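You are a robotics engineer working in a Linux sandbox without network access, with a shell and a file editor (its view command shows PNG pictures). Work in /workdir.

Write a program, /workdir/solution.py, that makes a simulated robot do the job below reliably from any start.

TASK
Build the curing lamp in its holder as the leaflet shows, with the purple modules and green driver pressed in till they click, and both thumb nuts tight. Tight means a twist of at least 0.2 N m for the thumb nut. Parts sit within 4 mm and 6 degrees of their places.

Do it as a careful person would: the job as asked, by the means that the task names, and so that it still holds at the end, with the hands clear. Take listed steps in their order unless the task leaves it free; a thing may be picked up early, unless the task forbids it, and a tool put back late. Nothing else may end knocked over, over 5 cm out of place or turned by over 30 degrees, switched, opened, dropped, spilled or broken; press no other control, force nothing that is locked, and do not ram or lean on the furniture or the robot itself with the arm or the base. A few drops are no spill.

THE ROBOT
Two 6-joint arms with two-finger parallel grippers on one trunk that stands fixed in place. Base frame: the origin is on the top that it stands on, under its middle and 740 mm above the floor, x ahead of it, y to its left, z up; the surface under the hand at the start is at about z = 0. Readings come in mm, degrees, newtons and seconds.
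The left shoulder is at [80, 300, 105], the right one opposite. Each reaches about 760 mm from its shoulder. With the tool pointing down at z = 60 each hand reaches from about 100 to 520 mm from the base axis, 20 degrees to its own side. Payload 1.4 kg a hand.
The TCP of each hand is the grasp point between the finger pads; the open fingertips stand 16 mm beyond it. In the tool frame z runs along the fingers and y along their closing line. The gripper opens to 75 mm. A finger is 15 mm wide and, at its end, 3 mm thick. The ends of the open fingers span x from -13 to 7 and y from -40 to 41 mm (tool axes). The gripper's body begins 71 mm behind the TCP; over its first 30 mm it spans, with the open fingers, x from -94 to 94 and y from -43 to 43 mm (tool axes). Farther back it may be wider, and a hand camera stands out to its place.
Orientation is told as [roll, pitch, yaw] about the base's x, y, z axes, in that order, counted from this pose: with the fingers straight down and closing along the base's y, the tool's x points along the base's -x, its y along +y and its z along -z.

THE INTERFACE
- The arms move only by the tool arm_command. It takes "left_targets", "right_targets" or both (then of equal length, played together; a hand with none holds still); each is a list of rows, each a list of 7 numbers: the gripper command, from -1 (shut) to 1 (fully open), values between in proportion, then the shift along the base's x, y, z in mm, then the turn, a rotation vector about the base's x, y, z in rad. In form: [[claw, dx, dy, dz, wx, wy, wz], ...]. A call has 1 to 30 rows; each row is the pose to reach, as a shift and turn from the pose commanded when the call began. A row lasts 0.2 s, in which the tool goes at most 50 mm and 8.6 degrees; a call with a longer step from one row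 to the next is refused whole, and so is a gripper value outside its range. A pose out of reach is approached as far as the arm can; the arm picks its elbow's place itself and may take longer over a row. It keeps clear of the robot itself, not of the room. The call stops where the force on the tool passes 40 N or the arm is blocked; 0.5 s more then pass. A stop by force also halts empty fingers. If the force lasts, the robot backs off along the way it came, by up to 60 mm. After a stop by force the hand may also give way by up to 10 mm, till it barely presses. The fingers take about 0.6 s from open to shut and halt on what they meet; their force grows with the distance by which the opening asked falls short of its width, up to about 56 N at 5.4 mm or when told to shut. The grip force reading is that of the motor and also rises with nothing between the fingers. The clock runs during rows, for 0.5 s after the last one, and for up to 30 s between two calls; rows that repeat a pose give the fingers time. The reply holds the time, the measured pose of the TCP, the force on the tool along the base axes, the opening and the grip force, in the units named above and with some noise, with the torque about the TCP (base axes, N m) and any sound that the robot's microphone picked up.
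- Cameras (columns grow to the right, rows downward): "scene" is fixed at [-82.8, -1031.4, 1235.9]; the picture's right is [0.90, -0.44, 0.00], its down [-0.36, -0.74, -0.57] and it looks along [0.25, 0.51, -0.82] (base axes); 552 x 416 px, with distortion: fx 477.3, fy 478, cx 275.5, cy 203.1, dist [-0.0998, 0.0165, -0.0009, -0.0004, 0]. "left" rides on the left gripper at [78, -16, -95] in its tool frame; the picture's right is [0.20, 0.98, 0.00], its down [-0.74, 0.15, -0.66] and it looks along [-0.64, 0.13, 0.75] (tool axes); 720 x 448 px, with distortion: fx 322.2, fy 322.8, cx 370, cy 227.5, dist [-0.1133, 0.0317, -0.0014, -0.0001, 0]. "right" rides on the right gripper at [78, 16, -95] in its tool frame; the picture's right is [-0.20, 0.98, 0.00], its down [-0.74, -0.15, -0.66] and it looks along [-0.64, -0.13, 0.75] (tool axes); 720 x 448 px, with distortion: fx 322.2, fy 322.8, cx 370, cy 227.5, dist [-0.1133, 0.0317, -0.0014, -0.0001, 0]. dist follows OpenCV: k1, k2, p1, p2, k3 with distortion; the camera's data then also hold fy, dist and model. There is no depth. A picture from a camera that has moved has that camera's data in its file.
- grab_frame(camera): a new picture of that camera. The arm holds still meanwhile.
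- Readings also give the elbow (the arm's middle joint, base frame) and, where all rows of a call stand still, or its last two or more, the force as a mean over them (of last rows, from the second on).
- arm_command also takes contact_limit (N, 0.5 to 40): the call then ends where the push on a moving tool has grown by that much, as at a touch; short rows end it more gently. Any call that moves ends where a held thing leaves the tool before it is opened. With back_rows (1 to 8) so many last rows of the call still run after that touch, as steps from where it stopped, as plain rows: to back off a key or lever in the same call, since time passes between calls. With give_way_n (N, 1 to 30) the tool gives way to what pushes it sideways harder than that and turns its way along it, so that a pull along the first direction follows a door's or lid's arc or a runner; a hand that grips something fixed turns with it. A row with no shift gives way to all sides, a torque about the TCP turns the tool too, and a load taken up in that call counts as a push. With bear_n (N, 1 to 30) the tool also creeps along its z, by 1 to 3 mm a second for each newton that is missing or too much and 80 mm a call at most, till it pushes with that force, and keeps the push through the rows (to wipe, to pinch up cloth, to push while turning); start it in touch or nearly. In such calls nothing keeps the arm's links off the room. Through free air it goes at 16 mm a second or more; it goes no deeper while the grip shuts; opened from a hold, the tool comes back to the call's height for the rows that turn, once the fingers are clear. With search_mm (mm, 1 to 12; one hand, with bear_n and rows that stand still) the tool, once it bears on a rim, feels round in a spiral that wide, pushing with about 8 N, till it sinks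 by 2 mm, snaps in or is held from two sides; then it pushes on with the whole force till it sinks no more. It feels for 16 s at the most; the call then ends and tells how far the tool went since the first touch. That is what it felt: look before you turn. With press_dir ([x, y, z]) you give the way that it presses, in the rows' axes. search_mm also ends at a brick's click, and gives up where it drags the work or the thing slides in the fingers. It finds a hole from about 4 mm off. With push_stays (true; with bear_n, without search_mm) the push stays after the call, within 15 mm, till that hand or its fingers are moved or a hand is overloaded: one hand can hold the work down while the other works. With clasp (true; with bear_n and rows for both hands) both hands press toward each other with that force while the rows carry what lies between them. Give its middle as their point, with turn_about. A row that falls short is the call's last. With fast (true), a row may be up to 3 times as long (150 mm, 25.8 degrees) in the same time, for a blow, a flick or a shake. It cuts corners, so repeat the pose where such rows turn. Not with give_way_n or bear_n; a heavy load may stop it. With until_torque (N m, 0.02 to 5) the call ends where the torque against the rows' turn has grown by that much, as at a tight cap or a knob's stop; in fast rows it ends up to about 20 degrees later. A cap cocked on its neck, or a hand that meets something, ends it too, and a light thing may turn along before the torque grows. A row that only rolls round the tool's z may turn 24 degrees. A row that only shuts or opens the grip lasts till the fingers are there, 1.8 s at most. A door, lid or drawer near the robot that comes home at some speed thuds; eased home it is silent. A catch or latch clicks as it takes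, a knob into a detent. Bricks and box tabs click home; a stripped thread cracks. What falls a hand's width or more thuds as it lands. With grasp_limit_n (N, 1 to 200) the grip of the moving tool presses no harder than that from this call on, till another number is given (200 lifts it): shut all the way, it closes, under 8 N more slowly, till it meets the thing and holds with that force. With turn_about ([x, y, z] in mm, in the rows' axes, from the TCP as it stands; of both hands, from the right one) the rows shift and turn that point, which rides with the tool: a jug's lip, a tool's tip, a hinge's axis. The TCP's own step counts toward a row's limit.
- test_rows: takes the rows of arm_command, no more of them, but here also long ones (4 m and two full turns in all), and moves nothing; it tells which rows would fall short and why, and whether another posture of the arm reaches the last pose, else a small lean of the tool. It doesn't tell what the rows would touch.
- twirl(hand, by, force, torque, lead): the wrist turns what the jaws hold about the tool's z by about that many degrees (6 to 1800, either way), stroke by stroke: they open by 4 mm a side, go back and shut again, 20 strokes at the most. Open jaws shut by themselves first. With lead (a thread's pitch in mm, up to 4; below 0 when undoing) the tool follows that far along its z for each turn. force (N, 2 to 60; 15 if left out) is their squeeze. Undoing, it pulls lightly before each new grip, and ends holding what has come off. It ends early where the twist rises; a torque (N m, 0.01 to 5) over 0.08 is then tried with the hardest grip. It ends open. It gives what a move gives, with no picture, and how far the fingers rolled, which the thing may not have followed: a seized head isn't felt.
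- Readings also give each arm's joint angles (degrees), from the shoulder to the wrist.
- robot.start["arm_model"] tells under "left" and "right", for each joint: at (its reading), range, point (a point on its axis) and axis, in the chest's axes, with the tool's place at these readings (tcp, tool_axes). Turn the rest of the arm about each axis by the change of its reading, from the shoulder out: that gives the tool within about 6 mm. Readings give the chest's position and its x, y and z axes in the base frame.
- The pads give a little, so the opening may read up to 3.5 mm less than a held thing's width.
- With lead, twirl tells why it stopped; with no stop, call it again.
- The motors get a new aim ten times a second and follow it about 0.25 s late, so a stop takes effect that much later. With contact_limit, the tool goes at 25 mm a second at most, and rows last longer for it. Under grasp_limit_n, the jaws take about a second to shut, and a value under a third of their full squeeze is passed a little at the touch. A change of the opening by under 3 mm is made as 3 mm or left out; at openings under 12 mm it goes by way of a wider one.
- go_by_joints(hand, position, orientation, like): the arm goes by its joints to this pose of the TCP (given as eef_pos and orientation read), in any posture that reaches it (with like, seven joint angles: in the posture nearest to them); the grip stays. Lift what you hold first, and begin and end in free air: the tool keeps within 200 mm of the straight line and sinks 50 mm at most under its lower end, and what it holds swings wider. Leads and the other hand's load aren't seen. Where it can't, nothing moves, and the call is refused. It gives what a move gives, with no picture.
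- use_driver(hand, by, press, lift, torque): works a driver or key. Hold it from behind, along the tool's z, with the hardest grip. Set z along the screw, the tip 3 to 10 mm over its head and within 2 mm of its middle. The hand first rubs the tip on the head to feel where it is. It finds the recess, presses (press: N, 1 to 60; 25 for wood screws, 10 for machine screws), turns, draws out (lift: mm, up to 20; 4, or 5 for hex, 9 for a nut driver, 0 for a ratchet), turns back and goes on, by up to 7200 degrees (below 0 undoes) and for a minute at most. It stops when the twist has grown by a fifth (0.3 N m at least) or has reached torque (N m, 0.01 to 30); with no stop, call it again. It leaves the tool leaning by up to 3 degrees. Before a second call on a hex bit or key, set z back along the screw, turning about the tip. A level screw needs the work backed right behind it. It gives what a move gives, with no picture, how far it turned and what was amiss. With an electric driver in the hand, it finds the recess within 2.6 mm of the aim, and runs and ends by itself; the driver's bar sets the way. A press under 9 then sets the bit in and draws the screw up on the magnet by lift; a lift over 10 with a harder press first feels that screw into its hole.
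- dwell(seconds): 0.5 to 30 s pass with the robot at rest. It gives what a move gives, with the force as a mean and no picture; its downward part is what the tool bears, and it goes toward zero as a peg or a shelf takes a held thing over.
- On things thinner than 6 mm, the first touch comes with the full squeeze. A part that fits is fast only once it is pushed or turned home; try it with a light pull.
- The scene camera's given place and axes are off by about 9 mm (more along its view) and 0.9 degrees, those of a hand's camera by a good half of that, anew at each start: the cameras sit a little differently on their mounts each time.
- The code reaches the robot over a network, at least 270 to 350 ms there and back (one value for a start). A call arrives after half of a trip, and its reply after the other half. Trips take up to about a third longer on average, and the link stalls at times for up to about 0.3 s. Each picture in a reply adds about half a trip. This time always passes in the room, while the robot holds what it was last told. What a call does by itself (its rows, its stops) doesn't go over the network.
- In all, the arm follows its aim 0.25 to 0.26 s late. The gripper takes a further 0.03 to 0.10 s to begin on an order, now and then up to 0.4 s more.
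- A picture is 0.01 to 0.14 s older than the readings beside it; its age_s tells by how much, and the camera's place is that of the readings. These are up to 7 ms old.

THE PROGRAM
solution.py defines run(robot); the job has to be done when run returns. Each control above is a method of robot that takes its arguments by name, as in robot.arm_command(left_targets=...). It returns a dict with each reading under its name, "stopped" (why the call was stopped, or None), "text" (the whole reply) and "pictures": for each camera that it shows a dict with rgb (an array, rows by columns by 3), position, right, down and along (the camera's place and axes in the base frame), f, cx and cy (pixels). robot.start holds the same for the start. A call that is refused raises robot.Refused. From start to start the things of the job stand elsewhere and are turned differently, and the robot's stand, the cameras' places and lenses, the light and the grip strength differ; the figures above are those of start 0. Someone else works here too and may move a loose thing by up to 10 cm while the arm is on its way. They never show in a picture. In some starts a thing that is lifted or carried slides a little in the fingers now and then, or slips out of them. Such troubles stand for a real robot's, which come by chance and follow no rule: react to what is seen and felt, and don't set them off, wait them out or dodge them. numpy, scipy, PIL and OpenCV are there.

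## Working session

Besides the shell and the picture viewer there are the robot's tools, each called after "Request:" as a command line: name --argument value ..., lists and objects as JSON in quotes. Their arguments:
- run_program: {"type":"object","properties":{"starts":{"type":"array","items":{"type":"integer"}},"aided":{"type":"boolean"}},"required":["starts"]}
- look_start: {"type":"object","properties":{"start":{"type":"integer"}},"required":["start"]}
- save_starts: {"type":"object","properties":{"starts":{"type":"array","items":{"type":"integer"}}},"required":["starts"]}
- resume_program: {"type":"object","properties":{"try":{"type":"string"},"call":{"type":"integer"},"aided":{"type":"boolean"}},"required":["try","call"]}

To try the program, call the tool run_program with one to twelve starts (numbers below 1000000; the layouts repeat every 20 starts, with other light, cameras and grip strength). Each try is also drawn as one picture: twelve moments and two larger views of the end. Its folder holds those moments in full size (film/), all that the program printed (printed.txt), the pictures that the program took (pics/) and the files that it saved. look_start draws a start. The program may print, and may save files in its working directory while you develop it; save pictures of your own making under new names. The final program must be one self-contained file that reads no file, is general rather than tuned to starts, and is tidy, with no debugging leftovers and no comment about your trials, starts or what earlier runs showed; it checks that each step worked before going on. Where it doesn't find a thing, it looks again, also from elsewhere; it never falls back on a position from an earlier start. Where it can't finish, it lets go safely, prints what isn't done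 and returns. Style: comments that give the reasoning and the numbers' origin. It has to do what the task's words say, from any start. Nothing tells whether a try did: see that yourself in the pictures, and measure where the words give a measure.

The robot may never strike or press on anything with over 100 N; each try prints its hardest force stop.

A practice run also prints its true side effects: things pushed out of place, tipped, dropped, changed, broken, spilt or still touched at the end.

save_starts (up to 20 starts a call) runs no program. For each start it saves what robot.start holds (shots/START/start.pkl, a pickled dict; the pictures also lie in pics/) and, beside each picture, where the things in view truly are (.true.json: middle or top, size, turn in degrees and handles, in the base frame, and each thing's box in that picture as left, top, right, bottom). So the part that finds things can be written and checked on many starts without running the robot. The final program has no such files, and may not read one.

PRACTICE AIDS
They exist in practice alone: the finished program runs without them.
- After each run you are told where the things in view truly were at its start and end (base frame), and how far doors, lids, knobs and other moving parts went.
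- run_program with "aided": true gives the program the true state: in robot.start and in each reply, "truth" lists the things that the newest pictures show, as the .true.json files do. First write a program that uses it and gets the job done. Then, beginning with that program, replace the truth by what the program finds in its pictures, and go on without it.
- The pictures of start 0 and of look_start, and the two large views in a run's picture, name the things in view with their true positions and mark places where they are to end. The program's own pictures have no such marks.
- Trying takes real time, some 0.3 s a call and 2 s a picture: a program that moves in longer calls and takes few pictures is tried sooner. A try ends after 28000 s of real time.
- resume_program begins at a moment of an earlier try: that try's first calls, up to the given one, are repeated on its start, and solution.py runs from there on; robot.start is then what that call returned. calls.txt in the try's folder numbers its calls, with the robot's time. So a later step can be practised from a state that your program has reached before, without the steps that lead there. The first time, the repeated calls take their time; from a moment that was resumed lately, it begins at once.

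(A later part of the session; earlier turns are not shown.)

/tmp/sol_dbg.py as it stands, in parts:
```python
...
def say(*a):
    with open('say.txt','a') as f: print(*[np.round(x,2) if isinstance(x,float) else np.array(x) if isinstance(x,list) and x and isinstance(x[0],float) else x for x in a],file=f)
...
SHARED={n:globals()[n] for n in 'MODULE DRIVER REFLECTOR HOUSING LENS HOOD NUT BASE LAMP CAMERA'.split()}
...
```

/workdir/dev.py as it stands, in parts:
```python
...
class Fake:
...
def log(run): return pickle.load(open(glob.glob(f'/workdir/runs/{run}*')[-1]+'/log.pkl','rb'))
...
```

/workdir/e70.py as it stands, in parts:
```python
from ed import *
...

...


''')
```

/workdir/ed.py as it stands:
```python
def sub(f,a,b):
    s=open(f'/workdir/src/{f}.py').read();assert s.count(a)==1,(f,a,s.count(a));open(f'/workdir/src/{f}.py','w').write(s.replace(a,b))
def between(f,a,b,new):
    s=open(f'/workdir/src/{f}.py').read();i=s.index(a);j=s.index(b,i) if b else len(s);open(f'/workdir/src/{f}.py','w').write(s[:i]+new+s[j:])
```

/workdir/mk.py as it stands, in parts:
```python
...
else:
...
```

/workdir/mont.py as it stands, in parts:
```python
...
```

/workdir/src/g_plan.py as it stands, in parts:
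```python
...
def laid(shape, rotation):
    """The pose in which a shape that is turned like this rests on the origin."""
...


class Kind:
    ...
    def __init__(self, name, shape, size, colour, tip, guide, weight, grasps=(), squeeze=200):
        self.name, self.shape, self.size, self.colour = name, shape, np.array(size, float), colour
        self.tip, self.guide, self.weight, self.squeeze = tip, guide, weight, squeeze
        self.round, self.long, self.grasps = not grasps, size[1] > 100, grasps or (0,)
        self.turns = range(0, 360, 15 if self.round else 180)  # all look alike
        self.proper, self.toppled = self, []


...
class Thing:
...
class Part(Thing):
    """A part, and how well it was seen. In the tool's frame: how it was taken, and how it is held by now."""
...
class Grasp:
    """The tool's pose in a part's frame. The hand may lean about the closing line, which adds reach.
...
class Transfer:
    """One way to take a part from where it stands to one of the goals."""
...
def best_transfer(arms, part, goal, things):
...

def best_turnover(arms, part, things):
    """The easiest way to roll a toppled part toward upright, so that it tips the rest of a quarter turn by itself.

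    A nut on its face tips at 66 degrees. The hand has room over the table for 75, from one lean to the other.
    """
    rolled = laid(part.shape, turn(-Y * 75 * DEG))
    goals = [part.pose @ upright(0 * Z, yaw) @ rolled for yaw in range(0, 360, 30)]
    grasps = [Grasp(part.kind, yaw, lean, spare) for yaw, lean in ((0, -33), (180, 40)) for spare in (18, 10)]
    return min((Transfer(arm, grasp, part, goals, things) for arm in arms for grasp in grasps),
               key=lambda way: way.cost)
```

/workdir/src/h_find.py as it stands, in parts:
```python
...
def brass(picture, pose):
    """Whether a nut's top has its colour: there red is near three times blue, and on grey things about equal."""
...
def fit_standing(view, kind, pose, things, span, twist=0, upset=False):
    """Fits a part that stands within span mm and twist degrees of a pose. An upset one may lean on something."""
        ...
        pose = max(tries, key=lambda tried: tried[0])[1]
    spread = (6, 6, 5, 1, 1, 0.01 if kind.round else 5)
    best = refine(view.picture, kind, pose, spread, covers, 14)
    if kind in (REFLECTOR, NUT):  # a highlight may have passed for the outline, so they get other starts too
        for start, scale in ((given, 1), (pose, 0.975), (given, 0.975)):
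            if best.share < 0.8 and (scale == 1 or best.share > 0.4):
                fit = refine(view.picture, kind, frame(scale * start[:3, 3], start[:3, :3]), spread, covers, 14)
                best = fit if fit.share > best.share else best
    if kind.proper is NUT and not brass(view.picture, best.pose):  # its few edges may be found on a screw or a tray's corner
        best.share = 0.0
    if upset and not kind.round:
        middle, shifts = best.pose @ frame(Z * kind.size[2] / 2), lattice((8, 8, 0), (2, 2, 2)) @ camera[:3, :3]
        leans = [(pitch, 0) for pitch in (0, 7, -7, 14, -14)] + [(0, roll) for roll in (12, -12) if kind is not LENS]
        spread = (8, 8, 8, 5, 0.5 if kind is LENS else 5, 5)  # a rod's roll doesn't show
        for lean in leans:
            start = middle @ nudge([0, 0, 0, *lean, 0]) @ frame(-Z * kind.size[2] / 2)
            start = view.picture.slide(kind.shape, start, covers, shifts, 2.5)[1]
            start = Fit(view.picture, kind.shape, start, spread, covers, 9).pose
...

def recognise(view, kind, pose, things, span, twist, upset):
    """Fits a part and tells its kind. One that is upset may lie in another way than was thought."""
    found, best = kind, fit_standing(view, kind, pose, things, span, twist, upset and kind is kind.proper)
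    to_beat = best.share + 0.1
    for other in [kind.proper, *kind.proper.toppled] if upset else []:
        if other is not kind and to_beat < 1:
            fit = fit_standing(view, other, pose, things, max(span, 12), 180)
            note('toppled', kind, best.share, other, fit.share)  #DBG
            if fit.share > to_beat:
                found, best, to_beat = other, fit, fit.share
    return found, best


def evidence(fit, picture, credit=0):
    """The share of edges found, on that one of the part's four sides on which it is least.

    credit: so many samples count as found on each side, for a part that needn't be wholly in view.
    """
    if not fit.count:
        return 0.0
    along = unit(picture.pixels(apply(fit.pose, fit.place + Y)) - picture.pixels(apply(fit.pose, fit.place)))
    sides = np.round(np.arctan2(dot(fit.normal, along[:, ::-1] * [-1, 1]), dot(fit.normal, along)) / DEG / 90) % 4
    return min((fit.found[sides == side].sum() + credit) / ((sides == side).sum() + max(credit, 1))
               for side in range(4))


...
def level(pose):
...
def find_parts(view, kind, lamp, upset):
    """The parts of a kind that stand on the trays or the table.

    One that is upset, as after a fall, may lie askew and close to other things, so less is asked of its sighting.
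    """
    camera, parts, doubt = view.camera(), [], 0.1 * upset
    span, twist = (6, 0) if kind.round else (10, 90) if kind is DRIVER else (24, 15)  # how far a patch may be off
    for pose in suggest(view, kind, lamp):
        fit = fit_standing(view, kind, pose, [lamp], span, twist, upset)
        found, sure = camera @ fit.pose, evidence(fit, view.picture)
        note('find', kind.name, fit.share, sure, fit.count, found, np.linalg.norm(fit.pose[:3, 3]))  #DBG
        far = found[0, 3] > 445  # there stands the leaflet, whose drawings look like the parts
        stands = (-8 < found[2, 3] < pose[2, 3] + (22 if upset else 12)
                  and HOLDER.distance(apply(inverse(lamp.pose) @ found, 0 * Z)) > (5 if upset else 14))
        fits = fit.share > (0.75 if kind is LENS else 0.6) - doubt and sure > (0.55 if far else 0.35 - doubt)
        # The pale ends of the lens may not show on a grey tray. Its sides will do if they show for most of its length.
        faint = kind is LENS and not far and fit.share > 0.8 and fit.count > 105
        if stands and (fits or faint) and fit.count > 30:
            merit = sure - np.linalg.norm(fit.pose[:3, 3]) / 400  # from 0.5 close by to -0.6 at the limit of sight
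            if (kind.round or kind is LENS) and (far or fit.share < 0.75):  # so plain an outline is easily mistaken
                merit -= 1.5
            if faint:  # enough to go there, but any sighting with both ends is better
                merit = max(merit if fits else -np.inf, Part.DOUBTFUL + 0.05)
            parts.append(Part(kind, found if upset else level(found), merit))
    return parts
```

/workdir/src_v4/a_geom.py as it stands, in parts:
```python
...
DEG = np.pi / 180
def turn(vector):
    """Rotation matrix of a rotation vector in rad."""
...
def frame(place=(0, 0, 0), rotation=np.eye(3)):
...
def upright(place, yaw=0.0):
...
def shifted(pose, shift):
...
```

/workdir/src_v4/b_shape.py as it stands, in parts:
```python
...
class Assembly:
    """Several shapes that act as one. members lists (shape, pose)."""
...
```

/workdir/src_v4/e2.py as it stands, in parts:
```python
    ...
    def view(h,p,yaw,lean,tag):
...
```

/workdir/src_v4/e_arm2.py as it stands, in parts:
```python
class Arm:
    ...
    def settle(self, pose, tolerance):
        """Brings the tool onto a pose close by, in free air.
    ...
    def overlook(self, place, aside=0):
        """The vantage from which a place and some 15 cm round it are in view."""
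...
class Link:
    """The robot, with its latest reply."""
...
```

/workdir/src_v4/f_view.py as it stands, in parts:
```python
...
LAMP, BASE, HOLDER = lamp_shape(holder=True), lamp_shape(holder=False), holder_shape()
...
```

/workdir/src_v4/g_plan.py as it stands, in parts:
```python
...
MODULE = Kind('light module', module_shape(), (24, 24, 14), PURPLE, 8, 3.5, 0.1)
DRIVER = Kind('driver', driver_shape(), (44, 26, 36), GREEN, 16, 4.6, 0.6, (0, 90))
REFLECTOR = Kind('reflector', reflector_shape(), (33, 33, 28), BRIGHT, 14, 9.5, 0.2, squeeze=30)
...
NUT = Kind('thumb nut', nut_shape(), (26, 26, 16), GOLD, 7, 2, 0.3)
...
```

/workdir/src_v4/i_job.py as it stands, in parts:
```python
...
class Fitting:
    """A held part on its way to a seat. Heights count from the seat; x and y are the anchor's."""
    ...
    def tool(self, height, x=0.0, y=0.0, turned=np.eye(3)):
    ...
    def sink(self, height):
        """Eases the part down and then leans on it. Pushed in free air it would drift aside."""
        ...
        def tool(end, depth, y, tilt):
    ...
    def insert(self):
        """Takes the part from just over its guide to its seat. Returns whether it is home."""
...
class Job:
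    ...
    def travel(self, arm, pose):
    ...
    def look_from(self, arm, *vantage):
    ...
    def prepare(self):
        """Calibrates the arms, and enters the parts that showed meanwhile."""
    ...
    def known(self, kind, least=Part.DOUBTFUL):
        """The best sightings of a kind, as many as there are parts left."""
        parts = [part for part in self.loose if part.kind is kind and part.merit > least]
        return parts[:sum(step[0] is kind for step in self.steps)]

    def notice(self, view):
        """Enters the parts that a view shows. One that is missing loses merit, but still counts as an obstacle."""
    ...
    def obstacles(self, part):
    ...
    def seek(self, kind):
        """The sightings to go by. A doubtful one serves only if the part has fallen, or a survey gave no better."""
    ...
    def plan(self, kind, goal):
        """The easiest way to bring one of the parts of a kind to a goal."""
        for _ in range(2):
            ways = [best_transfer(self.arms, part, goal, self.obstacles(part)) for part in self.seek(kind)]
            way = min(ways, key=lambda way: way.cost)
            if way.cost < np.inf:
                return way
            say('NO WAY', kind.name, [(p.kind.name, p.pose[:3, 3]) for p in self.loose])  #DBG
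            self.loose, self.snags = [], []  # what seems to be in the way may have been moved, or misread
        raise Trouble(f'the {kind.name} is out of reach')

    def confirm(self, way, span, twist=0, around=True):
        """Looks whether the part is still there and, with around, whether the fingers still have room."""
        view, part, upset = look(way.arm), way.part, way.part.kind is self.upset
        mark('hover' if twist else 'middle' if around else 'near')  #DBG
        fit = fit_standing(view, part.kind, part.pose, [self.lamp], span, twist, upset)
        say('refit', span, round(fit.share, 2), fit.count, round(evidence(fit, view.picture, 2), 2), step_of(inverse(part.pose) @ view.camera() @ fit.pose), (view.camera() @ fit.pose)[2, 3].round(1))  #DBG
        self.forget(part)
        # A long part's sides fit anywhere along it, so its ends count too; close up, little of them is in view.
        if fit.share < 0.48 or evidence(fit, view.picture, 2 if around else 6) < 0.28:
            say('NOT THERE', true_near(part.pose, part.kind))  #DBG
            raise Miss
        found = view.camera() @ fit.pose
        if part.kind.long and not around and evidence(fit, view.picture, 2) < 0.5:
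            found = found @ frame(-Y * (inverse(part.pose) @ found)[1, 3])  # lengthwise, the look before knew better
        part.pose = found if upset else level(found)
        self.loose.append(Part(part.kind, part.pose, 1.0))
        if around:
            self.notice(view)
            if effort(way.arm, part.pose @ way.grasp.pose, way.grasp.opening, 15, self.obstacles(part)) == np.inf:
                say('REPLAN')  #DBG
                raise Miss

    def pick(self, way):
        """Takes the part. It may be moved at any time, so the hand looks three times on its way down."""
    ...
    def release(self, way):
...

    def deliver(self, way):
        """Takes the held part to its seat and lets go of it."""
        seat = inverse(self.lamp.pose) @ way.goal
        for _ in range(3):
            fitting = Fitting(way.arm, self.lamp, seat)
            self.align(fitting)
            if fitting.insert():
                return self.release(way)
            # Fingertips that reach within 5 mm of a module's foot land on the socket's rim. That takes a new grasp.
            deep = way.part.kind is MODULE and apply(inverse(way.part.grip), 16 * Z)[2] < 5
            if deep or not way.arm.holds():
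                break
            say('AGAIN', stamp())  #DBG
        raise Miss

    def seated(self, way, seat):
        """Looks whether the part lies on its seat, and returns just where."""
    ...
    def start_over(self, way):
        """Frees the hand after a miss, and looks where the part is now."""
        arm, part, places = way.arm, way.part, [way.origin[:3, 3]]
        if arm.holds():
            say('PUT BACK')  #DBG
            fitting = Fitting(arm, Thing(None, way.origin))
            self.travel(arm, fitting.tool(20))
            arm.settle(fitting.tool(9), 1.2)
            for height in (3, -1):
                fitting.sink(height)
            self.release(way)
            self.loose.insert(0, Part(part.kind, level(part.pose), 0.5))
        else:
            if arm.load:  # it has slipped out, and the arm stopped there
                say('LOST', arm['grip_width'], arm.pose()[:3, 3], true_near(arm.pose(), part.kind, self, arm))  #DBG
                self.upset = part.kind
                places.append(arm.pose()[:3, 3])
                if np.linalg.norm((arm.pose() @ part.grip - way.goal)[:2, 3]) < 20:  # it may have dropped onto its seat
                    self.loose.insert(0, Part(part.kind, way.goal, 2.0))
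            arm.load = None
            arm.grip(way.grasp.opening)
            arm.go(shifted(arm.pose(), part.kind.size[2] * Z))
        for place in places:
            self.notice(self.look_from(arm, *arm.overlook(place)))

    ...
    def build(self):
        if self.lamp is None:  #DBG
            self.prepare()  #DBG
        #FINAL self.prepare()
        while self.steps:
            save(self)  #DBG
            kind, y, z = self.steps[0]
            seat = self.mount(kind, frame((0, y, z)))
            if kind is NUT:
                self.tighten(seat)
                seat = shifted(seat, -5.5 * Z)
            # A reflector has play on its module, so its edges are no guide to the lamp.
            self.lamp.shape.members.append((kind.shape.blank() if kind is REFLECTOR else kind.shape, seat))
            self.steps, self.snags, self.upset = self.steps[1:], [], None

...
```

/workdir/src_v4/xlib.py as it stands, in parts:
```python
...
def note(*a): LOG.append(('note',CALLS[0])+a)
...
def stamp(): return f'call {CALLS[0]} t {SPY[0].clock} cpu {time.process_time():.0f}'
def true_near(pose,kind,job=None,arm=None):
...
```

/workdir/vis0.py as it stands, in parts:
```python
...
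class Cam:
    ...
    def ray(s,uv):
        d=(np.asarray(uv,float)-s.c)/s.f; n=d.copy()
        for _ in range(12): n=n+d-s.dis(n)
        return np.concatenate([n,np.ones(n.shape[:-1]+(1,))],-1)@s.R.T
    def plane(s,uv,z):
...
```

```bash
cd /workdir; cat src/f_view.py | sed -n 1,110p; cat src/xlib.py; sed -n 120,179p src/b_shape.py
```

```text
# ---------------------------------------------------------------------------
# Views from the hand cameras, and the calibration that they give
# ---------------------------------------------------------------------------

LAMP, BASE, HOLDER = lamp_shape(holder=True), lamp_shape(holder=False), holder_shape()
CAMERA, SNAG = camera_shape(), snag_shape()
SIGHT = 480  # mm; farther off, the small parts are under 20 pixels wide


class View:
    """A picture and the arm's state when it was taken."""

    PITCH = 1.5                               # mm a cell in maps of the table
    BENCH = ((20, 560), (-900, 800))          # x and y of all that the hands can reach

    def __init__(self, arm, data):
        self.arm, self.picture = arm, Picture(data)
        self.joints, self.opening = arm.joints, round(arm['grip_width'], 1)
        self.held = [(arm.load.shape, arm.load.grip)] if arm.load else []

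    def camera(self):
        return self.arm.pose(self.joints) @ self.arm.mount()

    def hand_covers(self):
        tool = inverse(self.arm.mount())
        return [(hand_shape(self.opening), tool)] + [(shape, tool @ grip) for shape, grip in self.held]

    def covers(self, things):
        back = inverse(self.camera())
        return self.hand_covers() + [(thing.shape, back @ thing.pose) for thing in things]

    @cached_property
    def clear(self):
        """Pixels that the hand and its load leave free."""
        columns, rows = self.picture.size
        rays = self.picture.rays(np.stack(np.meshgrid(np.arange(2, columns, 4), np.arange(2, rows, 4)), axis=-1))
        hidden = Assembly(*self.hand_covers()).blocks(0 * Z, 300 * rays.reshape(-1, 3), 1.5).reshape(rays.shape[:2])
        return cv2.resize((~hidden).astype(np.float32), (columns, rows), interpolation=cv2.INTER_NEAREST)

    def shows(self, thing):
        points = apply(inverse(self.camera()) @ thing.pose, thing.shape.points)
        pixels = self.picture.pixels(points)
        return np.mean(self.picture.inside(pixels) & (points[:, 2] > 15) & (np.linalg.norm(points, axis=1) < SIGHT)
                       & (sample(self.clear, pixels[None])[0] > 0.5)) > 0.9

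    def from_above(self, image, height):
        """The image laid onto a level plane: the map, which of its cells were seen, and their places."""
        x, y = np.meshgrid(*(np.arange(*ends, self.PITCH) for ends in self.BENCH))
        places = np.stack([x, y, np.full(x.shape, height)], axis=-1)
        points = apply(inverse(self.camera()), places)
        pixels = self.picture.pixels(points)
        seen = self.picture.inside(pixels) & (points[..., 2] > 15) & (sample(self.clear, pixels) > 0.5)
        left, top, width, depth = cv2.boundingRect(seen.astype(np.uint8))
        window = np.s_[top:top + depth + 1, left:left + width + 1]
        return sample(image, pixels[window]), seen[window], places[window]


def look(arm):
    return View(arm, arm.link.robot.grab_frame(camera=arm.side)['pictures'][arm.side])


def mean_over(values, seen, region):
    """Mean of the seen cells in a region round each cell, and the share of it that was seen."""
    region = region.astype(np.float32) / region.sum()
    share = cv2.filter2D(seen.astype(np.float32), -1, region, borderType=cv2.BORDER_CONSTANT)
    return cv2.filter2D(values * seen, -1, region, borderType=cv2.BORDER_CONSTANT) / (share + 1e-4), share


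def ring(inner, outer):
    offsets = View.PITCH * np.arange(-int(outer / View.PITCH), int(outer / View.PITCH) + 1)
    radius = np.hypot(*np.meshgrid(offsets, offsets))
    return (radius >= inner) & (radius <= outer)


def peaks(score, least, apart, most):
    """Indices of the highest cells, at least so many mm apart."""
    size = 2 * int(apart / View.PITCH) + 1
    cells = np.argwhere((score > least) & (score == cv2.dilate(score, np.ones((size, size)))))
    return [tuple(cell) for cell in cells[np.argsort(-score[tuple(cells.T)])][:most]]


def find_fingers(view):
    """The tool's frame as the camera sees it, which tells how the camera sits on the hand."""
    shape, pose = finger_shape(view.opening), inverse(view.arm.seat)
    for spans, pitches, gap in (((16, 16, 24), (1.5, 1.5, 4), 5), ((2, 2, 5), (0.5, 0.5, 1), 2.5)):
        pose = view.picture.slide(shape, pose, [], lattice(spans, pitches), gap)[1]
    return Fit(view.picture, shape, inverse(view.arm.seat), Calibration.MOUNT, start=pose)


def find_lamp(view):
    """The empty base, by the row of three black rings on its bright top. Needs no calibration."""
    tone, seen, places = view.from_above(view.picture.tone.mean(axis=2), DECK + 2)
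    (inside, _), (band, share), (outside, _) = (mean_over(tone, seen, ring(*radii))
                                                for radii in ((0, 10), (12.5, 16), (19, 23)))
    score = (np.minimum(inside, outside) - band) * (share > 0.8)
    rings = [places[cell] for cell in peaks(score, 0.3, 15, 12)]
    camera, fits = view.camera(), []
    for first, middle, last in permutations(rings, 3):
        scale = 80 / np.linalg.norm(last - first)
        if 0.8 < scale < 1.25 and np.linalg.norm((first + last) / 2 - middle) < 4:
            # A row that looks too short is farther away than was thought.
            place = camera[:3, 3] + scale * (middle - camera[:3, 3])
            yaw = bearing(last - first) - 90
            pose = start = inverse(camera) @ upright(place, yaw) @ frame(-at(0, MIDDLE, DECK + 2))
            for reach in (4, 9):
                fit = Fit(view.picture, LAMP, pose, (15, 15, 15, 4, 4, 4), view.hand_covers(), reach, start)
                start = fit.pose
            fits.append(fit)
    return max(fits, key=lambda fit: fit.share, default=None)

import pickle,io,os,time
np.set_printoptions(precision=1,suppress=True,linewidth=200)
LOG=[];CALLS=[0];SPY=[None];OUT=[]
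KIND={'light module':MODULE,'reflector':REFLECTOR,'thumb nut':NUT,'driver block':DRIVER,'lamp housing':HOUSING,'glare hood':HOOD,'rod lens':LENS}
class Spy:
    def __init__(s,robot): s.r=robot;s.start=robot.start;s.Refused=robot.Refused;s.truth=robot.start.get('truth');SPY[0]=s;s.clock=0;s.job=None;LOG.append(('start',robot.start))
    def __getattr__(s,n):
        def f(**k):
            t=time.time();r=getattr(s.r,n)(**k);CALLS[0]+=1;s.clock=r.get('clock',s.clock)
            if r.get('truth'): s.truth=r['truth']
            LOG.append(('call',CALLS[0],n,k,{a:b for a,b in r.items() if a!='pictures'},time.time()-t))
            extra=[l for l in r['text'].split('\n') if not l.startswith(('left','right','clock','chest'))]
            if extra and n!='grab_frame' and extra!=['heard: snap']: say('!!',CALLS[0],'|'.join(extra)[:200])
            if n=='grab_frame':
                j=s.job;a=j.link.arms[k['camera']=='left']
                LOG.append(['pic',a.side,'',dict(call=CALLS[0],reply={q:b for q,b in j.link.reply.items() if q!='pictures'},joints=a.joints.copy(),errors=a.errors.copy(),lamp=None if j.lamp is None else j.lamp.pose,done=len(STEPS)-len(j.steps),load=None if a.load is None else (a.load.kind.name,a.load.grip,a.load.taken),loose=[(p.kind.name,p.pose) for p in j.loose]),r['pictures'][a.side],r.get('truth')])
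            return r
        return f
def say(*a):
    with open('say.txt','a') as f: print(*[np.round(x,2) if isinstance(x,float) else np.array(x) if isinstance(x,list) and x and isinstance(x[0],float) else x for x in a],file=f)
def note(*a): LOG.append(('note',CALLS[0])+a)
def mark(tag): [l for l in LOG if l[0]=='pic'][-1][2]=tag
INJECT=[]
def inject(job):
    if INJECT: e=INJECT.pop(0);say('INJECT',e);job.lamp.pose=job.lamp.pose@frame((0,MIDDLE,0))@upright((*e[:2],0),e[2])@frame((0,-MIDDLE,0))
def stamp(): return f'call {CALLS[0]} t {SPY[0].clock} cpu {time.process_time():.0f}'
def true_near(pose,kind,job=None,arm=None):
    if SPY[0].truth is None: return ''
    if job: look(arm)
    c=[k for k in SPY[0].truth if KIND.get(k['name']) is kind]
    if not c: return 'unseen'
    k=min(c,key=lambda k:np.linalg.norm(np.array(k['centre'][:2])-pose[:2,3]));return 'TRUE',k['centre'],k['yaw'],k['tilt'],k['foot_top_z'][0]
SHARED={n:globals()[n] for n in 'MODULE DRIVER REFLECTOR HOUSING LENS HOOD NUT BASE LAMP CAMERA'.split()}
SHARED.update({n+'.shape':k.shape for n,k in list(SHARED.items())[:7]})
def save(job):
    class P(pickle.Pickler):
        def persistent_id(s,o):
            if isinstance(o,Spy): return 'robot'
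            if isinstance(o,type) and globals().get(o.__name__) is o and o.__module__==Spy.__module__: return o.__name__
            for n,v in SHARED.items():
                if v is o: return n
    with open(f's{CALLS[0]}.pkl','wb') as f: P(f).dump((CALLS[0],job))
def restore(job,robot):
    if RESUME:
        class U(pickle.Unpickler):
            def persistent_load(s,p): return robot if p=='robot' else SHARED.get(p) or globals()[p]
        CALLS[0],job=U(open(RESUME,'rb')).load()
        job.upset=getattr(job,'upset',None);job.twists=getattr(job,'twists',[]);job.loose.sort(key=lambda p:-p.merit)
        job.lamp.shape.members=[(s.blank() if s is REFLECTOR.shape else s,p) for s,p in job.lamp.shape.members]
        for a in job.link.arms: a.trim=getattr(a,'trim',np.zeros(6))
    robot.job=job;return job
def finish(job):
    LOG.append(('end',[a.errors for a in job.link.arms],job.calibration.lamp))
    pickle.dump(LOG,open('log.pkl','wb'));print('left',len(job.steps),stamp())

    def blocks(self, eye, points, reach=1.0, margin=0.0):
        """Whether the line of sight to each point (reach: how far along it) meets a solid."""
        hidden = np.zeros(len(points), bool)
        for planes in self.solids:
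            room = margin - planes[:, :3] @ eye - planes[:, 3]
            rate = (points - eye) @ planes[:, :3].T
            cross = room / np.where(np.abs(rate) < 1e-9, 1e-9, rate)
            enter = np.where(rate <= -1e-9, cross, 0).max(axis=1, initial=0)
            leave = np.where(rate > -1e-9, cross, np.inf).min(axis=1)
            hidden |= enter < np.minimum(leave, reach)
        return hidden

    def blank(self):
        """The same solids, with no edges to go by."""
        shape = Shape()
        shape.solids, shape.corners = self.solids, self.corners
        return shape

    @cached_property
    def points(self):
        """Corners and points on edges, for checks of clearance."""
        return np.concatenate(self.corners + [self.samples[:, 0]])

    def distance(self, points):
        """Distance of points from the solids; below zero inside, and never too large."""
        return np.min([(points @ planes[:, :3].T + planes[:, 3]).max(axis=-1) for planes in self.solids], axis=0)


class Assembly:
    """Several shapes that act as one. members lists (shape, pose)."""

    def __init__(self, *members):
        self.members = list(members)

    def seen_from(self, eye):
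        found = []
        for member in self.members:
            shape, pose = member
            place, tangent, out, colour = shape.seen_from(apply(inverse(pose), eye))
            place = apply(pose, place)
            keep = ~Assembly(*(other for other in self.members if other is not member)).blocks(eye, place, margin=0.3)
            found.append([a[keep] for a in (place, tangent @ pose[:3, :3].T, out @ pose[:3, :3].T, colour)])
        return [np.concatenate(field) for field in zip(*found)]

    def blocks(self, eye, points, margin=0.0):
        hidden = np.zeros(len(points), bool)
        for shape, pose in self.members:
            back = inverse(pose)
            hidden |= shape.blocks(apply(back, eye), apply(back, points), margin=margin)
        return hidden

    @property
    def points(self):
        return np.concatenate([apply(pose, shape.points) for shape, pose in self.members])

    def distance(self, points):
        return np.min([shape.distance(apply(inverse(pose), points)) for shape, pose in self.members], axis=0)
```

```bash
cd /workdir; cat >> e70.py <<'E'
between('g_plan','def best_turnover(',None,'''def best_turnover(arms, part, things):
    """The easiest way to roll a toppled part toward upright, so far that it tips on by itself.

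    The hand has room over the table for a lean of 35 degrees each way; a nut on its face tips at 66.
    Where the wrist can't do that as the part lies, the part is first turned round to where it can.
    """
    def best(part, goals, leans):
        return min((Transfer(arm, Grasp(part.kind, yaw, lean, spare), part, goals, things)
                    for arm in arms for yaw, lean in leans for spare in (18, 10)), key=lambda way: way.cost)

    roll, yaws = min(part.kind.tilt, 70), [turn(Z * yaw * DEG) for yaw in range(0, 360, 30)]
    rolled = [shifted(laid(part.shape, yaw @ turn(-Y * roll * DEG)), part.pose[:3, 3]) for yaw in yaws]
    rolling = ((0, -roll / 2), (180, roll / 2))
    way = best(part, rolled, rolling)
    if way.cost == np.inf:
        spun = [frame(part.pose[:3, 3], yaw) for yaw in yaws]
        spun = [pose for pose in spun if best(Part(part.kind, pose), rolled, rolling).cost < 60]
        way = best(part, spun, [(yaw, lean) for yaw in (0, 180) for lean in (0, 15)]) if spun else way
    return way
''')
between('h_find','def recognise(','def evidence(','''def recognise(view, kind, pose, things, span, twist, upset):
    """Fits a part and tells its kind. One that is upset may lie in another way than was thought."""
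    def merit(other):  # a toppled part shows fewer edges, and those are soon found on one that stands
        return fits[other].share * (1.25 if other is kind.proper else 1) + 0.05 * (other is kind)

    fits = {kind: fit_standing(view, kind, pose, things, span, twist, upset and kind is kind.proper)}
    for other in [kind.proper, *kind.proper.toppled] if upset else []:
        if other is not kind and max(map(merit, fits)) < 1.05:
            fits[other] = fit_standing(view, other, pose, things, max(span, 12), 180)
    note('toppled', [(other.tilt, fit.share) for other, fit in fits.items()])  #DBG
    kind = max(fits, key=merit)
    return kind, fits[kind]


''')
sub('g_plan',"self.proper, self.toppled = self, []","self.proper, self.tilt, self.toppled = self, 0, []")
sub('h_find',"""    if kind.proper is NUT and not brass(view.picture, best.pose):  # its few edges may be found on a screw or a tray's corner
""","""    if kind.proper is NUT and not brass(view.picture, best.pose):  # a screw or a tray's corner may have its few edges
""")
sub('h_find',"""        fit = fit_standing(view, kind, pose, [lamp], span, twist, upset)
        found, sure""","""        lying, fit = recognise(view, kind, pose, [lamp], span, twist, upset)
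        found, sure""")
sub('h_find',"parts.append(Part(kind, found if upset else level(found), merit))","parts.append(Part(lying, found if upset and lying is kind else level(found), merit))")
sub('i_job',"if part.kind is kind and part.merit > least]","if part.kind.proper is kind and part.merit > least]")
sub('i_job',"""            ways = [best_transfer(self.arms, part, goal, self.obstacles(part)) for part in self.seek(kind)]
""","""            ways = [best_transfer(self.arms, part, goal, self.obstacles(part)) if part.kind is kind
                    else best_turnover(self.arms, part, self.obstacles(part)) for part in self.seek(kind)]
""")
sub('i_job',"way.part.kind is self.upset\n","way.part.kind.proper is self.upset\n")
sub('i_job',"""        fit = fit_standing(view, part.kind, part.pose, [self.lamp], span, twist, upset)
        say('refit', span,""","""        kind, fit = recognise(view, part.kind, part.pose, [self.lamp], span, twist, upset)
        say('refit', kind.tilt, span,""")
sub('i_job',"""        part.pose = found if upset else level(found)
        self.loose.append(Part(part.kind, part.pose, 1.0))
""","""        part.pose = found if upset and kind is kind.proper else level(found)
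        self.loose.append(Part(kind, part.pose, 1.0))
        if kind is not part.kind:
            say('LIES OTHERWISE', part.kind.tilt, kind.tilt, true_near(part.pose, part.kind.proper))  #DBG
            raise Miss
""")
sub('i_job',"""    def deliver(self, way):
""","""    def set_down(self, way, rotation):
        \"\"\"Puts the held part back where it was taken, turned like this.\"\"\"
        pose = shifted(laid(way.part.shape, rotation), way.origin[:3, 3])
        fitting = Fitting(way.arm, Thing(None, np.eye(4)), pose)
        self.travel(way.arm, fitting.tool(20))
        way.arm.settle(fitting.tool(9), 1.2)
        for height in (3, -1):
            fitting.sink(height)
        self.release(way)

    def deliver(self, way):
""")
between('i_job',"""            say('PUT BACK')  #DBG
""","""        else:
            if arm.load:""","""            say('PUT BACK', part.kind.tilt)  #DBG
            self.set_down(way, (way.goal if part.kind.tilt else way.origin)[:3, :3])
            self.loose.insert(0, Part(part.kind, level(part.pose), 0.5))
""")
E
PYTHONPATH=. python e70.py; grep -n "def start_over" -A48 src/i_job.py
```

```text
465:    def start_over(self, way):
466-        """Frees the hand after a miss, and looks where the part is now."""
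467-        arm, part, places = way.arm, way.part, [way.origin[:3, 3]]
468-        if arm.holds():
469-            say('PUT BACK', part.kind.tilt)  #DBG
470-            self.set_down(way, (way.goal if part.kind.tilt else way.origin)[:3, :3])
471-            self.loose.insert(0, Part(part.kind, level(part.pose), 0.5))
472-        else:
473-            if arm.load:  # it has slipped out, and the arm stopped there
474-                say('LOST', arm['grip_width'], arm.pose()[:3, 3], true_near(arm.pose(), part.kind, self, arm))  #DBG
475-                self.upset = part.kind
476-                places.append(arm.pose()[:3, 3])
477-                if np.linalg.norm((arm.pose() @ part.grip - way.goal)[:2, 3]) < 20:  # it may have dropped onto its seat
478-                    self.loose.insert(0, Part(part.kind, way.goal, 2.0))
479-            arm.load = None
480-            arm.grip(way.grasp.opening)
481-            arm.go(shifted(arm.pose(), part.kind.size[2] * Z))
482-        for place in places:
483-            self.notice(self.look_from(arm, *arm.overlook(place)))
484-
485-    def mount(self, kind, seat):
486-        """Brings a part of this kind home, and returns its pose on the lamp."""
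487-        for _ in range(8):
488-            way = self.plan(kind, self.lamp.pose @ seat)
489-            say('==', kind.name, way.arm.side, 'lean', way.grasp.lean, 'cost', round(way.cost, 1), way.part.pose[:3, 3], 'merit', round(way.part.merit, 2), 'known', len(self.loose), stamp())  #DBG
490-            try:
491-                self.pick(way)
492-                self.deliver(way)
493-                return seat if kind is NUT else self.seated(way, seat)  # a nut has stood a pull already
494-            except Miss:
495-                self.start_over(way)
496-        raise Trouble(f'the {kind.name} could not be mounted')
497-
498-    # ----- The nuts -----
499-
500-    def stroke(self, arm, pose, grasp):
501-        """The postures of the widest clockwise turn that the arm can give a nut."""
502-        tools = [pose @ upright(0 * Z, yaw) @ grasp.pose for yaw in range(0, 360, 5)]
503-        postures = [arm.solve(tool) for tool in tools if effort(arm, tool, 36, 8, []) < np.inf]
504-        postures.sort(key=lambda joints: joints[5])
505-        gaps = np.flatnonzero(np.diff([joints[5] for joints in postures]) > 8) + 1
506-        return max(np.split(np.array(postures), gaps), key=len)
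507-
508-    def tighten(self, seat):
509-        """Runs a nut down in strokes of the wrist, and pulls it tight."""
510-        end = shifted(seat, -6 * Z)  # where it ends; the pads are long enough for all the way
511-        grasps = [Grasp(NUT, 0, lean) for lean in (0, 6, 12, 18)]
512-        choices = [(self.stroke(arm, self.lamp.pose @ end, grasp), arm, grasp) for arm in self.arms for grasp in grasps]
513-        path, arm, grasp = max(choices, key=lambda choice: len(choice[0]) - 1.5 * choice[2].lean)
```

```bash
cd /workdir; cat > e71.py <<'E'
from ed import *
between('i_job',"    def set_down(self","    def deliver(self",'''    def set_down(self, way, pose):
        fitting = Fitting(way.arm, Thing(None, np.eye(4)), pose)
        self.travel(way.arm, fitting.tool(20))
        way.arm.settle(fitting.tool(9), 1.2)
        for height in (3, -1):
            fitting.sink(height)
        self.release(way)

    def turn_over(self, way):
        """Sets a toppled part down where it was, in its new attitude, and looks how it has come to rest."""
        place = way.origin[:3, 3]
        self.set_down(way, shifted(laid(way.part.shape, way.goal[:3, :3]), place))
        self.notice(self.look_from(way.arm, *way.arm.overlook(place)))
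        say('TURNED OVER', true_near(way.origin, way.part.kind.proper), [(p.kind.name, p.kind.tilt, p.pose[:3, 3], round(p.merit, 2)) for p in self.loose if p.kind.proper is self.upset])  #DBG

''')
sub('i_job',"self.set_down(way, (way.goal if part.kind.tilt else way.origin)[:3, :3])","self.set_down(way, way.origin)")
sub('i_job',"""                self.deliver(way)
                return seat if kind is NUT else self.seated(way, seat)  # a nut has stood a pull already
""","""                if way.part.kind is kind:
                    self.deliver(way)
                    return seat if kind is NUT else self.seated(way, seat)  # a nut has stood a pull already
                self.turn_over(way)
""")
sub('i_job',"        for _ in range(8):\n            way = self.plan","        for _ in range(12):\n            way = self.plan")
sub('i_job',"say('==', kind.name, way.arm.side,","say('==', kind.name, way.part.kind.tilt, way.arm.side,")
sub('i_job',"self.steps, self.snags, self.upset = self.steps[1:], [], None","self.steps, self.snags = self.steps[1:], []")
sub('xlib',"SHARED.update({n+'.shape':k.shape for n,k in list(SHARED.items())[:7]})","SHARED.update({n+'.shape':k.shape for n,k in list(SHARED.items())[:7]})\nSHARED.update({f'{k.name}.t{i}':t for k in (MODULE,DRIVER,REFLECTOR,NUT) for i,t in enumerate(k.toppled)})")
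E
PYTHONPATH=. python e71.py; cat > t67.py <<'E'
from dev import *
L=log('031_start80');link=Link(Fake(L[0][1]))
rng=np.random.default_rng(0)
lamp=Thing(Assembly((BASE,np.eye(4))),upright((270,0,0),0))
for k in DRIVER.toppled+NUT.toppled+REFLECTOR.toppled+MODULE.toppled:
    r=[]
    t=time.time()
    for i in range(12):
        p=upright((rng.uniform(180,400),rng.choice([-1,1])*rng.uniform(230,650),rng.choice([0,4])),rng.uniform(0,360))
        w=best_turnover(link.arms,Part(k,p),[lamp])
        r.append(f'{w.cost:.0f}/{w.grasp.lean:.0f}')
    print(k.name,k.tilt,*r,round(time.time()-t))
E
python t67.py; ls runs/050_start409/ | head -40; cat runs/050_start409/say.txt | grep "==" | cut -c1-150; cat runs/052_start508/printed.txt; tail -60 runs/052_start508/calls.txt | head -5; grep -n "left the\|slip\|leaves" runs/052_start508/calls.txt | head
```

```text
driver 90 8/0 25/35 8/0 7/0 27/35 28/-35 8/0 25/-35 28/-35 7/0 27/35 28/35 1
driver 90 27/35 26/-35 32/-35 29/35 31/-35 28/-35 30/35 25/35 8/0 7/0 7/0 6/0 0
driver 180 25/35 26/35 32/-35 29/35 25/35 25/35 26/35 27/35 30/35 27/35 26/35 25/-35 0
thumb nut 45 17/-22 19/22 20/22 8/0 16/-22 16/-22 7/0 7/0 14/22 14/22 16/-22 19/22 0
thumb nut 90 26/35 27/35 7/0 8/0 29/35 inf/0 9/0 7/0 6/0 26/35 28/35 31/-35 1
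thumb nut 180 26/-35 25/-35 29/-35 25/-35 26/-35 26/-35 27/-35 26/-35 26/-35 26/-35 25/-35 26/-35 1
reflector 90 8/0 26/35 9/0 29/-35 8/0 27/35 7/0 31/-35 26/-35 26/35 7/0 29/-35 1
reflector 180 26/35 26/35 26/-35 25/35 26/35 26/35 25/35 27/-35 25/-35 26/35 28/35 25/-35 1
light module 90 27/35 8/0 26/-35 28/35 33/-35 30/-35 26/35 26/35 27/35 7/0 26/35 29/35 0
light module 180 25/-35 28/-35 26/-35 26/-35 27/-35 26/-35 26/-35 26/-35 26/-35 27/-35 29/-35 26/-35 1
calls.txt
film
film.png
log.pkl
pics
printed.txt
s106.pkl
s134.pkl
s158.pkl
s182.pkl
s203.pkl
s234.pkl
s24.pkl
s263.pkl
s291.pkl
s361.pkl
s50.pkl
s83.pkl
say.txt
solution.py
== light module right lean 0 cost 11.5 [169.4  66.4   5.3] merit 0.1 known 11 call 24 t 49.7 cpu 96
== light module right lean 0 cost 11.9 [156.3   0.3   6.6] merit 0.55 known 10 call 50 t 150.8 cpu 113
== light module right lean 0 cost 12.4 [185.9 135.    5.7] merit 0.21 known 9 call 59 t 174.8 cpu 126
== light module right lean 0 cost 11.9 [182.5  51.5   7. ] merit 0.45 known 9 call 83 t 236.9 cpu 137
== driver right lean 0 cost 9.3 [ 184.4 -649.5    4.8] merit -0.09 known 9 call 108 t 297.1 cpu 155
== reflector right lean 0 cost 9.0 [221.7 -15.5   5.8] merit 0.08 known 10 call 134 t 362.6 cpu 168
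== reflector right lean 0 cost 8.8 [238.3  53.3   5.1] merit -0.06 known 9 call 158 t 422.4 cpu 180
== reflector right lean 0 cost 9.2 [254.4 121.7   6.1] merit -0.08 known 8 call 182 t 483.6 cpu 193
== housing right lean 0 cost 9.2 [310.   35.    6.2] merit 0.44 known 7 call 203 t 533.5 cpu 203
== rod lens right lean 0 cost 12.9 [ 279.7 -680.2   11.9] merit -0.27 known 6 call 234 t 605.6 cpu 215
== hood right lean 6 cost 10.7 [ 338.7 -641.4    4.8] merit 0.28 known 5 call 263 t 674.5 cpu 221
== thumb nut right lean 0 cost 8.6 [ 224.2 -718.9    5.6] merit 0.16 known 4 call 291 t 739.9 cpu 227
== thumb nut right lean 18 cost 13.0 [ 259.5 -780.     5.5] merit 0.12 known 3 call 361 t 897.9 cpu 230
Not done, as a thumb nut does not get tight: thumb nut
458 1131.0 s arm_command
459 1136.4 s arm_command
460 1136.7 s grab_frame
461 1138.7 s arm_command
462 1141.0 s arm_command
```

```bash
cd /workdir; cat > src/x14.py <<'E'
import copy
def topple(self,kind,spin,roll,fall=0):
    part=min(self.seek(kind),key=lambda p:best_transfer(self.arms,p,p.pose,self.obstacles(p)).cost)
    if part.kind is not kind: return part.pose[:3,3]
    t=copy.copy(kind);t.proper=t;t.toppled=[];t.tip=kind.size[2]/2-4
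    p=Part(t,part.pose);self.upset=None
    goals=[shifted(laid(t.shape,turn(Z*y*DEG)@turn(Z*spin*DEG)@turn(-Y*roll*DEG)@turn(-Z*spin*DEG)),part.pose[:3,3]+fall*Z) for y in range(0,360,30)]
    way=min((Transfer(a,Grasp(t,spin,-35,sp),p,goals,self.obstacles(part)) for a in self.arms for sp in (18,10)),key=lambda w:w.cost)
    say('#### TOPPLE',kind.name,spin,roll,way.cost,stamp())
    if way.cost==np.inf: return None
    self.pick(way);self.upset=kind
    place=way.origin[:3,3]
    self.set_down(way,shifted(laid(t.shape,way.goal[:3,:3]),place+fall*Z))
    self.notice(self.look_from(way.arm,*way.arm.overlook(place)))
    say('toppled',true_near(way.origin,kind),[(p.kind.tilt,p.pose[:3,3],round(p.merit,2)) for p in self.loose if p.kind.proper is kind])
    return place
def right(self,kind,place):
    for _ in range(7):
        parts=[p for p in self.loose if p.kind.proper is kind and np.linalg.norm((p.pose[:3,3]-place)[:2])<70]
        if not parts: say('GONE');return
        part=min(parts,key=lambda p:np.linalg.norm((p.pose[:3,3]-place)[:2]));place=part.pose[:3,3]
        way=best_transfer(self.arms,part,part.pose,self.obstacles(part)) if part.kind is kind else best_turnover(self.arms,part,self.obstacles(part))
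        say('==',kind.name,part.kind.tilt,way.arm.side,way.grasp.lean,round(way.cost,1),place,true_near(part.pose,kind),stamp())
        if way.cost==np.inf: return
        try:
            self.pick(way)
            if part.kind is kind:
                say('RIGHTED',true_near(way.origin,kind));self.start_over(way);return
            self.turn_over(way)
        except Miss: self.start_over(way)
def build(self):
    if self.lamp is None: self.prepare()
    for kind,spin,roll,fall in TESTS:
        try: place=topple(self,kind,spin,roll,fall)
        except Miss: say('topple missed');continue
        if place is not None: right(self,kind,place)
Job.build=build
TESTS=[(NUT,0,70,0),(DRIVER,90,70,0),(REFLECTOR,0,70,0)]
E
./mk.py /workdir/runs/050_start409/s24.pkl x14; sed -n 24,30p runs/050_start409/calls.txt
```

```text
24 50.0 s grab_frame
25 86.1 s arm_command
26 93.2 s arm_command
27 95.0 s arm_command
28 95.4 s grab_frame
29 104.9 s arm_command
30 107.8 s arm_command
```

Request:
resume_program --try "050_start409" --call 24 --aided true

```text
start 409: the program ran to its end; ended at 406 s after 104 calls; force stops 0; side effects: none; picture: runs/053_start409/film.png
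truly, at the start (base frame, mm): reflector middle [252.0, 121.0, 18.0], turned -103.0 degrees; reflector middle [235.0, 53.0, 18.0], turned -103.0 degrees; reflector middle [219.0, -16.0, 18.0], turned -103.0 degrees; lamp housing middle [308.0, 36.0, 32.0], turned -103.0 degrees; rod lens middle [280.0, -674.0, 22.0], turned 32.0 degrees; glare hood middle [340.0, -637.0, 16.0], turned -58.0 degrees; light module middle [186.0, 136.0, 11.0], turned -103.0 degrees; light module middle [170.0, 68.0, 11.0], turned -103.0 degrees; light module middle [154.0, 0.0, 11.0], turned -103.0 degrees; thumb nut middle [223.0, -715.0, 12.0], turned -58.0 degrees; thumb nut middle [260.0, -775.0, 12.0], turned -58.0 degrees; driver block middle [185.0, -645.0, 22.0], turned -58.0 degrees; finned lamp base middle [310.0, -300.0, 60.0], turned -90.0 degrees; leaflet middle [550.0, -192.0, 133.0], turned -90.0 degrees; kitting tray middle [243.0, 51.0, 7.0], turned -103.0 degrees; kitting tray middle [284.0, -672.0, 7.0], turned -58.0 degrees
truly, at the end (base frame, mm): reflector middle [252.0, 121.0, 18.0], turned -103.0 degrees; reflector middle [232.0, 48.0, 20.0], turned 90.0 degrees; reflector middle [219.0, -15.0, 18.0], turned -103.0 degrees; lamp housing middle [307.0, 36.0, 32.0], turned -103.0 degrees; rod lens middle [280.0, -674.0, 22.0], turned 32.0 degrees; glare hood middle [340.0, -637.0, 16.0], turned -58.0 degrees; light module middle [186.0, 136.0, 11.0], turned -103.0 degrees; light module middle [170.0, 68.0, 11.0], turned -103.0 degrees; light module middle [154.0, 0.0, 11.0], turned -103.0 degrees; thumb nut middle [223.0, -681.0, 12.0], turned 75.0 degrees; thumb nut middle [261.0, -775.0, 12.0], turned -58.0 degrees; driver block middle [185.0, -645.0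, 22.0], turned -58.0 degrees; lens cradle middle [280.0, -674.0, 12.0], turned -58.0 degrees; kitting tray middle [284.0, -672.0, 7.0], turned -58.0 degrees; finned lamp base middle [310.0, -300.0, 60.0], turned -90.0 degrees
Done: 0 clicks heard, nuts tightened to N m
left 12 call 125 t 386.7 cpu 138
```

```bash
cd /workdir; cut -c1-260 runs/053_start409/say.txt
```

```text
SURVEY thumb nut call 24 t 0 cpu 1
#### TOPPLE thumb nut 0 70 27.13 call 39 t 110.0 cpu 51
refit 0 20 0.92 55 0.89 [-1.2 -4.  -2.3 -0.1 -0.1  0. ] 2.0
refit 0 6 0.9 54 0.85 [-1.   0.2  1.2 -0.1 -0.1  0. ] 3.2
refit 0 3 0.93 56 0.85 [ 1.1  0.3  0.1 -0.1 -0.1 -0. ] 3.3
UNSETTLED [-0.5 -0.4  2.4] 1.2
at grasp [ 0.9  0.2 -2.3 -0.2  0.1 -0.1]
grip 24.6 54.3
UNSETTLED [ 0.1  0.1 -0.2] 1.2
sink 3 [ 0.1 -0.2  4.3] [-0.9  1.3  4.3]
sink -1 [ 0.7 -1.2  4.5] [-0.9 -1.5  8.5]
toppled ('TRUE', [235.0, -721.0, 12.0], 75.0, 0, 4.0) [(0, array([ 235. , -729.3,    4.2]), np.float64(0.01)), (0, array([ 261.5, -777.2,    6.3]), np.float64(-0.11)), (90, array([ 402.4, -717.5,    3.8]), np.float64(-0.4)), (0, array([ 524.9, -249.1,    5.8])
== thumb nut 0 right 6 7.2 [ 235.  -729.3    4.2] ('TRUE', [235.0, -721.0, 12.0], 75.0, 0, 4.0) call 68 t 199.9 cpu 70
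refit 0 20 0.87 52 0.72 [-3.3  1.2  0.2 -0.  -0.1  0. ] 4.4
refit 0 6 0.0 4 0.12 [-0.9 -0.7 -0.  -0.  -0.  -0. ] 4.4
NOT THERE ('TRUE', [222.0, -683.0, 12.0], 75.0, 0, 4.0)
== thumb nut 0 right 6 7.4 [ 221.4 -689.4    4.5] ('TRUE', [222.0, -683.0, 12.0], 75.0, 0, 4.0) call 77 t 229.9 cpu 86
refit 0 20 0.83 50 0.78 [-1.6  1.5  1.6  0.  -0.1 -0. ] 6.1
refit 0 6 0.88 53 0.82 [ 0.1  0.7  0.4 -0.1 -0.1 -0. ] 6.5
refit 0 3 0.85 51 0.82 [ 0.7  0.8  0.3  0.   0.1 -0. ] 6.7
at grasp [ 0.  -0.3  0.   0.  -0.2 -0.1]
grip 25.2 54.3
RIGHTED ('TRUE', [222.0, -682.0, 12.0], 75.0, 0, 4.0)
PUT BACK 0
sink 3 [ 0.1  1.1 -0.4] [-0.5 -1.2  1.8]
sink -1 [ 0.2  1.  -0.6] [-0.8 -0.8  4. ]
#### TOPPLE driver 90 70 inf call 98 t 296.0 cpu 111
#### TOPPLE reflector 0 70 27.91 call 98 t 296.0 cpu 113
refit 0 20 0.77 107 0.54 [-3.3 -4.7 -5.9 -0.4  0.  -0. ] -1.2
refit 0 6 0.73 95 0.68 [ 1.4  0.6  0.9 -0.3 -0.2 -0. ] -0.3
refit 0 3 0.69 91 0.42 [-0.4 -0.6  0.8 -0.5 -0.1 -0. ] 0.5
UNSETTLED [-0.3  0.4  2.1] 1.2
at grasp [ 0.9 -0.3 -1.9  0.1  0.2 -0.2]
grip 32.4 26.7
sink 3 [-0.8 -0.5  3.4] [0.9 3.  5.8]
sink -1 [-0.1 -0.9  2.9] [-0.6  1.2  6.9]
toppled ('TRUE', [232.0, 48.0, 20.0], 90.0, 90, 0.0) [(0, array([221.7, -15.9,   6.7]), np.float64(0.01)), (0, array([255.4, 123.3,   5.7]), np.float64(-0.34))]
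GONE
```

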